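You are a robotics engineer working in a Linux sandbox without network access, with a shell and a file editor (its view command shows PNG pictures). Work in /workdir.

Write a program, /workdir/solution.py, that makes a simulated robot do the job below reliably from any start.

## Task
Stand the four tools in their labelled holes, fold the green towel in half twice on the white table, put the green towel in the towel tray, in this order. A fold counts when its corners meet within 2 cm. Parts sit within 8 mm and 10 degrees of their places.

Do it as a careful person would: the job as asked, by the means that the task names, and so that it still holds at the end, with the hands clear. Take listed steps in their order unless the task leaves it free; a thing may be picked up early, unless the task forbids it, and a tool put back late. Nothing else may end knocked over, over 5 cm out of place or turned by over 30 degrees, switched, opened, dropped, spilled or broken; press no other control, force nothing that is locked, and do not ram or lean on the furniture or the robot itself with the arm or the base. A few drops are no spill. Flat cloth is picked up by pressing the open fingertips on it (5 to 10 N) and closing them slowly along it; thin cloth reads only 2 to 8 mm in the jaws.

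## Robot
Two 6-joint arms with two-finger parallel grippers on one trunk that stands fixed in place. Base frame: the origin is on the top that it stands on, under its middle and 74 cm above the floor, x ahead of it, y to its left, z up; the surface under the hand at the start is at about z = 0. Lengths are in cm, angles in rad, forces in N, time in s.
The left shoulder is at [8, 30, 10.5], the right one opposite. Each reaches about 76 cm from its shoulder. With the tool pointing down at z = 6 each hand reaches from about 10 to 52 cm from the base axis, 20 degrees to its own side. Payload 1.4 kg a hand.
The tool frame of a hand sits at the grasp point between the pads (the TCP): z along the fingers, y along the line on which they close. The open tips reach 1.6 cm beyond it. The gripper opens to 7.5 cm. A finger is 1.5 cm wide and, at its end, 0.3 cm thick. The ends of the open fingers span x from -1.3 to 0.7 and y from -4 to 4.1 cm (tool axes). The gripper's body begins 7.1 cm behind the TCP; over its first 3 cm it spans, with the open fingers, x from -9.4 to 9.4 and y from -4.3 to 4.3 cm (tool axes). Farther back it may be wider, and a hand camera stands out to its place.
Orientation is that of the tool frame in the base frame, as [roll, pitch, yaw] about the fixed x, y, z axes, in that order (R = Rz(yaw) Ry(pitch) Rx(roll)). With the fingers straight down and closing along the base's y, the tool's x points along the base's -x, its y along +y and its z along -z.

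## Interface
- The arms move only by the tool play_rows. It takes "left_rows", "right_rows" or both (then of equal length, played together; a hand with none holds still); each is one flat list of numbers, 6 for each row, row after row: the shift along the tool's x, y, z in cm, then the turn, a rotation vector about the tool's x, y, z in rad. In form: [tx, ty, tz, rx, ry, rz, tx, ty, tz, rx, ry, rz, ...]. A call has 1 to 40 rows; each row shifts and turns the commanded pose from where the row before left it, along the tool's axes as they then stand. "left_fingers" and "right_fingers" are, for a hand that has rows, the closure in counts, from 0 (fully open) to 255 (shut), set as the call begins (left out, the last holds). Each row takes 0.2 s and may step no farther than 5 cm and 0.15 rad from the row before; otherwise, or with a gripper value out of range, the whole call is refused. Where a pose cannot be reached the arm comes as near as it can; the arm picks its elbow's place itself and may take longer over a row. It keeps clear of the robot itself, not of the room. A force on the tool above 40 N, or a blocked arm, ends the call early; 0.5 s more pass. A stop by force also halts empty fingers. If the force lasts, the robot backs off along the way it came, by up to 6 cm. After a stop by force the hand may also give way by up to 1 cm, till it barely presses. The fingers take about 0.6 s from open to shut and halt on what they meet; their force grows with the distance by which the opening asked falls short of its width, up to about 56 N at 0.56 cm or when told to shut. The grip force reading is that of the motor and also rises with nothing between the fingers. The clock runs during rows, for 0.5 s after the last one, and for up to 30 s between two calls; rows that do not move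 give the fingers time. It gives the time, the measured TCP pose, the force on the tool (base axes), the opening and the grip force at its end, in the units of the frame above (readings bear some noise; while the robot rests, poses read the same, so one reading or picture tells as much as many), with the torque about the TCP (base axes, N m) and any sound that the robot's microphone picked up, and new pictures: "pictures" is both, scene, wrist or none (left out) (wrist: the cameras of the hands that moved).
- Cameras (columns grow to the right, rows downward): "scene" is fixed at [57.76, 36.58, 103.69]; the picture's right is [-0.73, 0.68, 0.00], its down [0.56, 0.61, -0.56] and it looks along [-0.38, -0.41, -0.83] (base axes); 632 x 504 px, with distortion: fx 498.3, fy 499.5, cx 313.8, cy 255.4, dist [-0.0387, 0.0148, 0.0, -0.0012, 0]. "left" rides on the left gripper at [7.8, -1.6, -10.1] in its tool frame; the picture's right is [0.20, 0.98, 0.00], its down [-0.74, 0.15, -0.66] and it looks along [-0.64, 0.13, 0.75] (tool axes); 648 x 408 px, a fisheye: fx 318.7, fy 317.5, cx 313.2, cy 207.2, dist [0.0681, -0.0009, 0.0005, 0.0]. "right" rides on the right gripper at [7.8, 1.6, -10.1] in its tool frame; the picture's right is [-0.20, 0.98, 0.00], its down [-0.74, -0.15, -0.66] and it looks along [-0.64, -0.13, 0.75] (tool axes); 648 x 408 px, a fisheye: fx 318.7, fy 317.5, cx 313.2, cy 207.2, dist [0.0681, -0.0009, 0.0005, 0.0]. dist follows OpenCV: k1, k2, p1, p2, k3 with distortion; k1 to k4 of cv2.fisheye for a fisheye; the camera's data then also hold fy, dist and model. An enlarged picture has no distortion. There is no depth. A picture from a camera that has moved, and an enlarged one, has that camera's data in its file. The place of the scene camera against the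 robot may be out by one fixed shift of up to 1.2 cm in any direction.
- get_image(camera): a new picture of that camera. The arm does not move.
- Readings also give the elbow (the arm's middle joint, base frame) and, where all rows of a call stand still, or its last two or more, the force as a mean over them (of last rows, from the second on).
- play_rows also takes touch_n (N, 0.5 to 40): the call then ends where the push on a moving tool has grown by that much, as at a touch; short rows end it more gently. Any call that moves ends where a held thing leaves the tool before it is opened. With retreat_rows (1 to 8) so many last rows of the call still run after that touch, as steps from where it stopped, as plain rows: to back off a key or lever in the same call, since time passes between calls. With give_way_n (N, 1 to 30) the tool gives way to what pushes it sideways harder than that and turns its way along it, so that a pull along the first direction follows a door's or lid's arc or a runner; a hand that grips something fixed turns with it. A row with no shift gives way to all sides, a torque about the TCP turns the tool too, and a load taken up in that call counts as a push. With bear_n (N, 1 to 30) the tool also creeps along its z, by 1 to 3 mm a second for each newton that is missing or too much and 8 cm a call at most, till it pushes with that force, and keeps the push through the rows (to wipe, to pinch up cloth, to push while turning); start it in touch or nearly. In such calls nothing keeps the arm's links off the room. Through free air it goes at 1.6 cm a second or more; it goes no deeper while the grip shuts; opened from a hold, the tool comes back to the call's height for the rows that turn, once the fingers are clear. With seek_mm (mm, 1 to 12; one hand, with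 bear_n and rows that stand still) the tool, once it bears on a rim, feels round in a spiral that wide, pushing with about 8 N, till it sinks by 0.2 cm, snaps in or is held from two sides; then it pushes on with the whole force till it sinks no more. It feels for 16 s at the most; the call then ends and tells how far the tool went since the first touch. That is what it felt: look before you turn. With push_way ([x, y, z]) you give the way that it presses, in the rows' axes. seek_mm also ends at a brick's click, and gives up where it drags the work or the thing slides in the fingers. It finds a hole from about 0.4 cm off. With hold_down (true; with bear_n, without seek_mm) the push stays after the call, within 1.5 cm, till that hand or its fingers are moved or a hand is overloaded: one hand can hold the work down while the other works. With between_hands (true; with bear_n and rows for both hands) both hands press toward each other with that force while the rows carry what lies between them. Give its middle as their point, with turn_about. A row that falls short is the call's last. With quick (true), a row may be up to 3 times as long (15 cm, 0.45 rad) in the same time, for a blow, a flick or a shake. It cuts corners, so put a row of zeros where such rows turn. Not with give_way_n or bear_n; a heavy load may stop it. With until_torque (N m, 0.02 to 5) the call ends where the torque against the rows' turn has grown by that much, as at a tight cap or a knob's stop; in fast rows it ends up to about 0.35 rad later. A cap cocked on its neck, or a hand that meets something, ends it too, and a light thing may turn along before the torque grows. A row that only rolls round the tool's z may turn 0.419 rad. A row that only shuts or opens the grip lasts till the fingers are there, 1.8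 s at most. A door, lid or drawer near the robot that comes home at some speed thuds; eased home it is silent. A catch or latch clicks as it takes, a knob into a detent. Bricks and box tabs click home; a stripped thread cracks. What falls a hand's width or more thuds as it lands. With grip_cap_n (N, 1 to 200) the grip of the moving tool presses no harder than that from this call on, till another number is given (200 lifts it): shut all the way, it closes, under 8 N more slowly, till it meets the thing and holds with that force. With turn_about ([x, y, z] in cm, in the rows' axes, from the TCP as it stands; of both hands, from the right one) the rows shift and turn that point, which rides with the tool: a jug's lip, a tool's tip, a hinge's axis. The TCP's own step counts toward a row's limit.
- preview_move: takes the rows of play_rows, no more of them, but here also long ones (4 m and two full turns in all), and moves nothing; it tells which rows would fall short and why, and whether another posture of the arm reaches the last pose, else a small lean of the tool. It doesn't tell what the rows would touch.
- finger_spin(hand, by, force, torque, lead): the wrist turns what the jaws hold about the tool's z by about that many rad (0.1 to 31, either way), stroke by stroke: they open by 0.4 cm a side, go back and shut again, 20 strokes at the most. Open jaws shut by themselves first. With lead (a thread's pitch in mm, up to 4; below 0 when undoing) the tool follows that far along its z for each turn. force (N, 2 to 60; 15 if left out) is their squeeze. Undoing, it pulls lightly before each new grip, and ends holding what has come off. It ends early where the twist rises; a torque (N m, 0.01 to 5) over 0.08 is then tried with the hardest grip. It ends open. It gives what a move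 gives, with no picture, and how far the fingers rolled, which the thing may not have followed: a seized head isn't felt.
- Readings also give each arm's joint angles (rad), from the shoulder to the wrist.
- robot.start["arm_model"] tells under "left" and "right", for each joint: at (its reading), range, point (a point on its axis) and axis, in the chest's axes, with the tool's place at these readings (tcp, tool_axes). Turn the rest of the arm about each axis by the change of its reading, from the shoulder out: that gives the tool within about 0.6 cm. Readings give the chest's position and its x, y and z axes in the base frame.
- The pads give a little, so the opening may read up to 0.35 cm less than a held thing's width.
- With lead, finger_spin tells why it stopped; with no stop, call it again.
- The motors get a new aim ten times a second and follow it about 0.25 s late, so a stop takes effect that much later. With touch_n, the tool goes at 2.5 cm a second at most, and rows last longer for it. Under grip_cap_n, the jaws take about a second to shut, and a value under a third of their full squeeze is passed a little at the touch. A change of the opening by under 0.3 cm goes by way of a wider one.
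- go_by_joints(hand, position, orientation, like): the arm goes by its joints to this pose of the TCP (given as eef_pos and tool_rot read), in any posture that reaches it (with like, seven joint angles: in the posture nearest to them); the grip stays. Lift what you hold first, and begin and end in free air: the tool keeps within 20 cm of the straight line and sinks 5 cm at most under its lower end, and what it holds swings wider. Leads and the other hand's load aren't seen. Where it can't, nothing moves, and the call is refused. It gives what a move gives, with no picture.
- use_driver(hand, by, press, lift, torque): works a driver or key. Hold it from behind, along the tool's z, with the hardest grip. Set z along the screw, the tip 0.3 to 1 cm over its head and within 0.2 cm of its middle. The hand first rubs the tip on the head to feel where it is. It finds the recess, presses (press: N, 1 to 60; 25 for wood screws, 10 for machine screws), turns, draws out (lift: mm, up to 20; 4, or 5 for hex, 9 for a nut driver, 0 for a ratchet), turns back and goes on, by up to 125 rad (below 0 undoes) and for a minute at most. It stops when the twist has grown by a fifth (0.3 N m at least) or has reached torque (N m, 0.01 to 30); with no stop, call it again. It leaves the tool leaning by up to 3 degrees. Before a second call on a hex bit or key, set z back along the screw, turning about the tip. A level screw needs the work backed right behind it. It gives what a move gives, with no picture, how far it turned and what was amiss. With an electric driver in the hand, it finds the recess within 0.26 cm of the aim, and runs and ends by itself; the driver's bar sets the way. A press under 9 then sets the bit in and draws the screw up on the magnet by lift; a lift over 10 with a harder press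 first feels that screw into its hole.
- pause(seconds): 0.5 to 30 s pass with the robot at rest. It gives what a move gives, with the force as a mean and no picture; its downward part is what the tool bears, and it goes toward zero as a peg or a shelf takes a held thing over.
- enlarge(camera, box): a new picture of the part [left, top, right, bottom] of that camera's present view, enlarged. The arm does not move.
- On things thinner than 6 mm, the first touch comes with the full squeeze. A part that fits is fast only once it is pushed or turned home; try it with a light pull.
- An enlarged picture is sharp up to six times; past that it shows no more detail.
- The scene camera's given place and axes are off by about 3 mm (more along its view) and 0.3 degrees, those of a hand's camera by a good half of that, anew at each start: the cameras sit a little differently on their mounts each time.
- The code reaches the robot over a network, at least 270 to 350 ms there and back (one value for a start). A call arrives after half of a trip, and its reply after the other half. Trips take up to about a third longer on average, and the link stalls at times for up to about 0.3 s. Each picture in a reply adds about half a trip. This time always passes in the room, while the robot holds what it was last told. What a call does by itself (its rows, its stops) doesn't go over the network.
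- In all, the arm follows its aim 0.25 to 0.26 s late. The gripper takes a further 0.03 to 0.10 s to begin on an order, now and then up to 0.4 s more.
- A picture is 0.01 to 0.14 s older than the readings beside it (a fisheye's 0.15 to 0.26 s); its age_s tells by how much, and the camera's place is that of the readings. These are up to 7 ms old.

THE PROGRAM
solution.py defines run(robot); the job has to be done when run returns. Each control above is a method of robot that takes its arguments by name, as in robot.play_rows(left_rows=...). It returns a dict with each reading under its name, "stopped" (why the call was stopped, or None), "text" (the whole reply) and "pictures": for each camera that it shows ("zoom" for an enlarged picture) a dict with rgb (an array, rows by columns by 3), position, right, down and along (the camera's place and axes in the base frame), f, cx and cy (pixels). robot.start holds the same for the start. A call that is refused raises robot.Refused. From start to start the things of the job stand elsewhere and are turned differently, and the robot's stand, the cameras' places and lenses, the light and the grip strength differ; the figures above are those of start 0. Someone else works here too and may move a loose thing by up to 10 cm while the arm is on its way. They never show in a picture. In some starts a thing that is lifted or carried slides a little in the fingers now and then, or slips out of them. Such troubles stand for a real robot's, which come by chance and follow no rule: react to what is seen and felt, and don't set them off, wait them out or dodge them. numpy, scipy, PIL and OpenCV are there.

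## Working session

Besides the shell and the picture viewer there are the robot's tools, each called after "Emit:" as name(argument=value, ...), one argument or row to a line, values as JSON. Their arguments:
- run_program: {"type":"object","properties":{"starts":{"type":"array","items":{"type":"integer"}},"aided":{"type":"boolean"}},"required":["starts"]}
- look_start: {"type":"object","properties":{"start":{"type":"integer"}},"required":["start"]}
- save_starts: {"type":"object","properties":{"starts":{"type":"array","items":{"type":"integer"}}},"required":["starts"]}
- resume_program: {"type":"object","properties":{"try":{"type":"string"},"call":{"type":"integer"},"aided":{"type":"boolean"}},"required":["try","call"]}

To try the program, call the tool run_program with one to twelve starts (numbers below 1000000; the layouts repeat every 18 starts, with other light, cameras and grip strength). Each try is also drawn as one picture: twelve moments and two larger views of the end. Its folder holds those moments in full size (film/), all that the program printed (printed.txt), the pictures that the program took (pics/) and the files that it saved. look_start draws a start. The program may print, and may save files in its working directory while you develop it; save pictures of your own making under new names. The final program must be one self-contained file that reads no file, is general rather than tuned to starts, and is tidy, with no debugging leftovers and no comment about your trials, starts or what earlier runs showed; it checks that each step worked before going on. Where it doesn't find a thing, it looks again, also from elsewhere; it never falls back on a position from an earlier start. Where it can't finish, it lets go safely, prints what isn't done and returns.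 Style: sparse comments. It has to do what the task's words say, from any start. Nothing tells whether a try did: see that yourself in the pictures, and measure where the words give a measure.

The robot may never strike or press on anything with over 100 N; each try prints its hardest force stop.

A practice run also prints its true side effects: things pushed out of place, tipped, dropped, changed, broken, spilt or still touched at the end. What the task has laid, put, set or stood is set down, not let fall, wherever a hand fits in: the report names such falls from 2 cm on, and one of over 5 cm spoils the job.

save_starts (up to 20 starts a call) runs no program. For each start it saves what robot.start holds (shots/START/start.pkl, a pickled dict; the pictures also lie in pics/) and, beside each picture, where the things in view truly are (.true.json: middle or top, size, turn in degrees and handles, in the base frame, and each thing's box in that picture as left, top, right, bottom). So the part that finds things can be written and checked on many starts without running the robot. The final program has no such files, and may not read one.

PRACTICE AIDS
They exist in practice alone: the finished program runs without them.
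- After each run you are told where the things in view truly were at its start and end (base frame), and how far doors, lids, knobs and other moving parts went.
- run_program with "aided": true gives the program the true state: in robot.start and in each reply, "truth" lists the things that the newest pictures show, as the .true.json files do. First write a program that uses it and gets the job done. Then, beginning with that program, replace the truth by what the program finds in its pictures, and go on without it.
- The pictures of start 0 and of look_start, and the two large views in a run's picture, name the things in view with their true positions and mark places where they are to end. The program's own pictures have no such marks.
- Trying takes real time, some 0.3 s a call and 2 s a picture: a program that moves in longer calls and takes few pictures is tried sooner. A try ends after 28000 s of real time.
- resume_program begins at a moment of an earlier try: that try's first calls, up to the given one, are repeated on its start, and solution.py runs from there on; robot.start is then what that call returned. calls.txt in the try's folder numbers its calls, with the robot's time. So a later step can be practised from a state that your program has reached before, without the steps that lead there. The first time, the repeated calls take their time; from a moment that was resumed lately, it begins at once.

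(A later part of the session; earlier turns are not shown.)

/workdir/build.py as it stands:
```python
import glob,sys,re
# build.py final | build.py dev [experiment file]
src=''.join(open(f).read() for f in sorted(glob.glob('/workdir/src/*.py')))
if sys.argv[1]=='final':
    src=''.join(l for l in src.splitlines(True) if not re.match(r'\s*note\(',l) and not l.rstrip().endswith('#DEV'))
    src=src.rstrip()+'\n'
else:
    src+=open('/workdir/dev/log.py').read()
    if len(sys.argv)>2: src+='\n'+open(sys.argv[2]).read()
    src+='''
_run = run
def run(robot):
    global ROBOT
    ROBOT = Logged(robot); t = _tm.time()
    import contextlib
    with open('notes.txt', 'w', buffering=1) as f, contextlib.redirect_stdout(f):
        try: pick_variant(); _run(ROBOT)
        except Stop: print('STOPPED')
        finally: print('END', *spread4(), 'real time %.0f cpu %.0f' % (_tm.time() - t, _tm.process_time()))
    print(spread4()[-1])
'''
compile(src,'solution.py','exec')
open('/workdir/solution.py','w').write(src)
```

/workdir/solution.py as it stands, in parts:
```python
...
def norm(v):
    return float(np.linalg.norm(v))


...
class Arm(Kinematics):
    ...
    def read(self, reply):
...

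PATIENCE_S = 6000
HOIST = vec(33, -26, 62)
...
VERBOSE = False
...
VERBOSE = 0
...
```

Emit:
resume_program(
  try="080_start153",
  call=123,
)

```text
start 153: the program ran to its end; ended at 413 s after 60 calls; force stops 0; side effects: none; picture: runs/081_start153/film.png
truly, at the start (base frame, cm): plate cleaner bottle middle [34.2, -31.4, 5.8], turned 68.0 degrees; bed glue tube middle [41.4, -32.8, 4.6], turned 80.0 degrees; nozzle needle tube middle [33.7, -38.6, 3.7], turned 81.0 degrees; nozzle brush middle [38.2, -50.8, 1.0], turned -93.0 degrees; green towel middle [26.6, -9.2, 1.6], its own corners [[21.3, -13.7, 0.1], [30.3, -19.5, 1.0], [28.5, 3.7, 0.1], [23.9, 1.1, 0.1]], 24% lying open; white table top [15.5, -14.0, 0.0], turned -90.0 degrees; tray top [33.7, 18.7, 0.4], turned 80.0 degrees; towel tray middle [33.7, 18.7, 1.3], turned 80.0 degrees; red motor plug middle [35.3, 43.8, 0.6], turned -180.0 degrees; blue motor plug middle [40.0, 48.8, 0.6], turned -180.0 degrees; green motor plug middle [25.9, 44.8, 0.6], turned -180.0 degrees; yellow motor plug middle [30.6, 49.8, 0.6], turned -180.0 degrees
truly, at the end (base frame, cm): plate cleaner bottle middle [15.4, -53.4, 6.2], turned -3.0 degrees; bed glue tube middle [15.4, -48.3, 5.0], turned 19.0 degrees; nozzle needle tube middle [15.5, -43.8, 4.1], turned 41.0 degrees; nozzle brush middle [15.2, -39.5, 6.9], turned -22.0 degrees; green towel middle [28.7, -22.5, 0.7], its own corners [[37.4, -18.9, 0.2], [15.6, -2.2, 1.2], [48.3, -19.9, 0.2], [33.9, -36.8, 0.1]], 57% lying open; white table top [15.5, -14.0, 0.0], turned -90.0 degrees; tray top [33.7, 18.7, 0.4], turned 80.0 degrees; towel tray middle [33.7, 18.7, 1.3], turned 80.0 degrees
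```

```bash
cd /workdir && cp dev/final_081.py solution.py && cut -c1-200 runs/081_start153/notes.txt | head -30; cat runs/081_start153/printed.txt | cut -c1-200
```

```text
[2 0s] scene shift [-0.23  0.29  0.27] [True, True]
openings [[0.07, 0.18], [0.07, 0.18], [0.07, 0.18], [0.07, 0.18], [0.07, 0.18]]
[7 282s] span 45.939
[8 282s] 321 [([56.7, -45.8], 96), ([56.6, -30.1], 101), ([25.9, -42.9], 55)] None
Trying again: the towel has slipped out of a hand
[17 309s] 238 [([14.7, -35.6], 120), ([29.0, -34.5], 106), ([31.4, -22.9], 119), ([16.4, -21.6], 129)] None
[17 309s] == fold_once [0, 0, 1, 0, 0, 0]
[17 309s] == smooth [0, 1, 1, 0, 0, 0]
[17 309s] == unravel [1, 1, 0, 0, 0, 0]
[19 315s] match [-0.2 -0.1] 0.875
[26 327s] match [0.3 0. ] 0.871
[26 327s] down [('right', ([-0.27,  0.01]), (0.031), (-0.01))]
[30 336s] gripped [0.39]
[35 351s] sighted [ 32.6  -18.73  30.47] -5.267
[40 360s] sighted [ 32.41 -18.79  17.52] -5.415
[42 363s] near [ 32.51 -18.77  17.42] -1.495
[44 368s] around [[32.7, -20.7, 18.1]]
[45 376s] caught 0.20
[49 387s] taut? 32.024 [2.39 0.17]
[50 389s] taut? 34.042 [-1.88  1.02]
[51 391s] taut? 35.996 [ 1.66 -0.25]
[52 393s] taut? 37.661 [-1.48  0.05]
[53 395s] taut? 38.989 [1.96 2.38]
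[54 397s] taut? 40.089 [3.89 1.2 ]
[55 398s] taut? 40.716 [0.55 3.6 ]
[56 401s] span 41.422
[58 408s] 689 [([26.6, -41.4], 92), ([36.0, -39.0], 133), ([48.0, -20.1], 92), ([13.7, -1.6], 59)] None
[58 408s] flaps []
stage 1 412.7
END  real time 254 cpu 7
```

View /workdir/runs/081_start153/film.png

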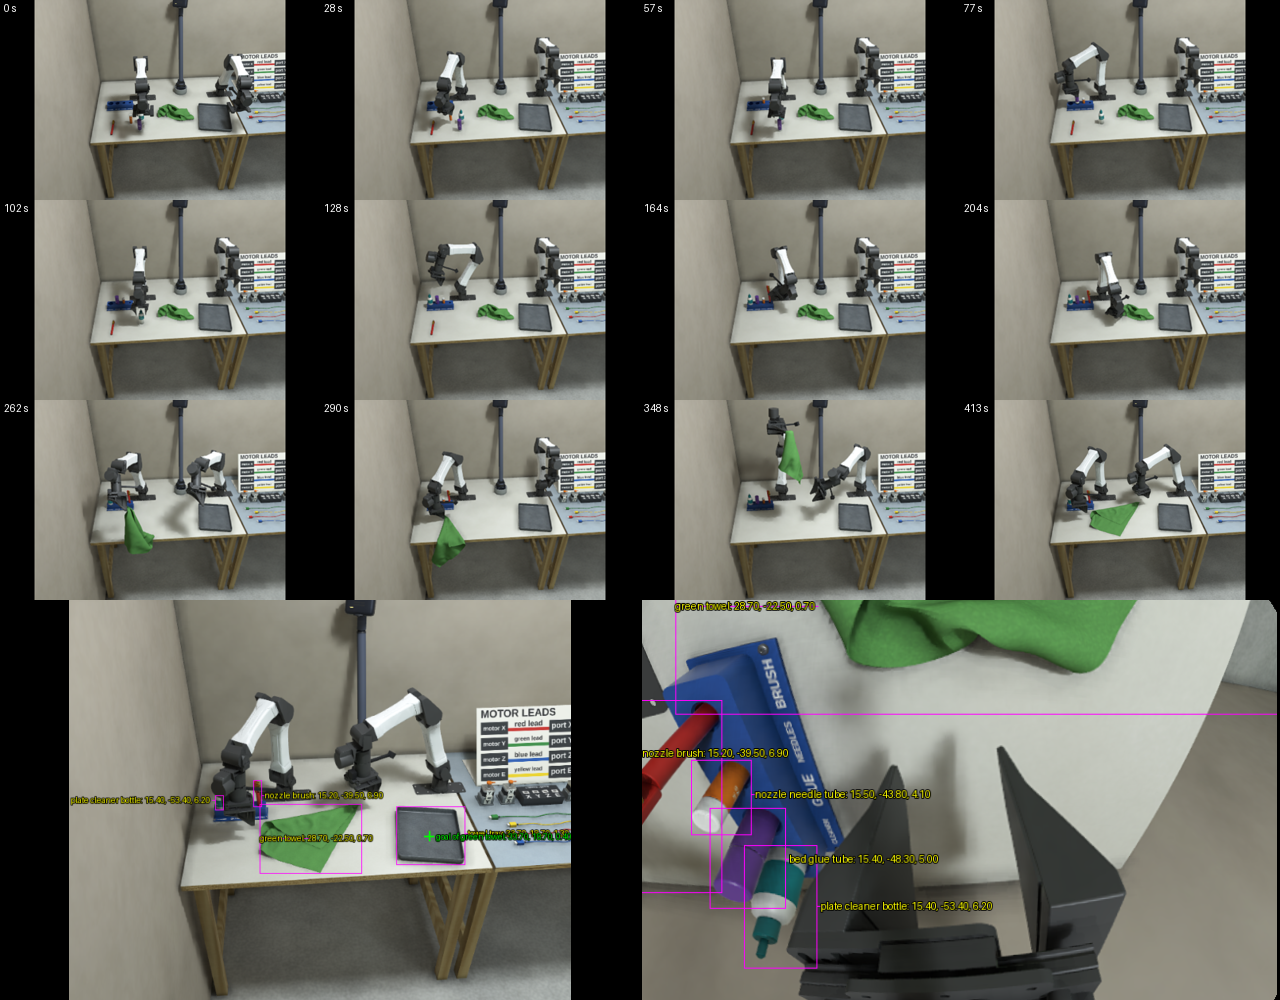

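```bash
cd /workdir && python3 build.py final && cmp solution.py dev/final_081.py && python3 - <<'E'
import ast,builtins,re,itertools,numpy as np
s=open('solution.py').read(); t=ast.parse(s); ns={}; exec(compile(t,'solution.py','exec'),ns); print(callable(ns['run']),ns['PATIENCE_S'],max(map(len,s.splitlines())))
bound={n.id for n in ast.walk(t) if isinstance(n,ast.Name) and not isinstance(n.ctx,ast.Load)}|{n.arg for n in ast.walk(t) if isinstance(n,ast.arg)}|{n.name for n in ast.walk(t) if isinstance(n,(ast.FunctionDef,ast.ClassDef,ast.ExceptHandler))}|set(ns)|set(dir(builtins))
print('undefined',{n.id for n in ast.walk(t) if isinstance(n,ast.Name)}-bound)
print('unused',[n.name for n in ast.walk(t) if isinstance(n,(ast.FunctionDef,ast.ClassDef)) and len(re.findall(r'\b%s\b'%n.name,s))<2])
print('leftovers',re.findall(r'(?i)\bnote\(|#DEV|truth|VERBOSE|\bopen\(|pickle|imread|dev_',s))
C={149:[[42.6,16,.5],[42.6,16,.7],[42.4,15.7,.7],[41.9,15.2,1.4]],150:[[43.9,13,.5],[44.1,12.9,.7],[43.8,12.8,1],[43.6,12.7,1.2]],151:[[37.8,16.4,1.3],[37.9,16.4,1],[37.4,15.8,.6],[37.5,16.1,.5]],152:[[43.8,15.3,.9],[44,15.2,1],[43.7,13.8,.6],[43.9,14,1]],154:[[40.3,10.4,1.1],[40,10.5,1.3],[39.8,10.7,.7],[40,10.7,.9]],155:[[38.6,15.3,.5],[38.6,15.2,.7],[38.8,14.8,1.2],[38.6,14.5,1.3]],156:[[40.5,15.2,.9],[40.2,14.6,1.3],[40.4,14.7,.5],[40.6,14.9,.6]],157:[[38.4,16,1],[37.7,15.8,1.3],[37.8,15.7,.5],[38,15.4,.7]],158:[[43.6,15.9,1.3],[43.5,15.8,.5],[43.1,15.9,1.4],[43.5,17.4,.8]]}
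print({k:round(float(max(np.linalg.norm(np.subtract(a,b)) for a,b in itertools.combinations(c,2))),2) for k,c in C.items()})
E
```

```text
True 6000 120
undefined set()
unused []
leftovers []
{149: 1.39, 150: 0.82, 151: 1.0, 152: 1.53, 154: 0.71, 155: 1.13, 156: 0.86, 157: 0.84, 158: 1.66}
```

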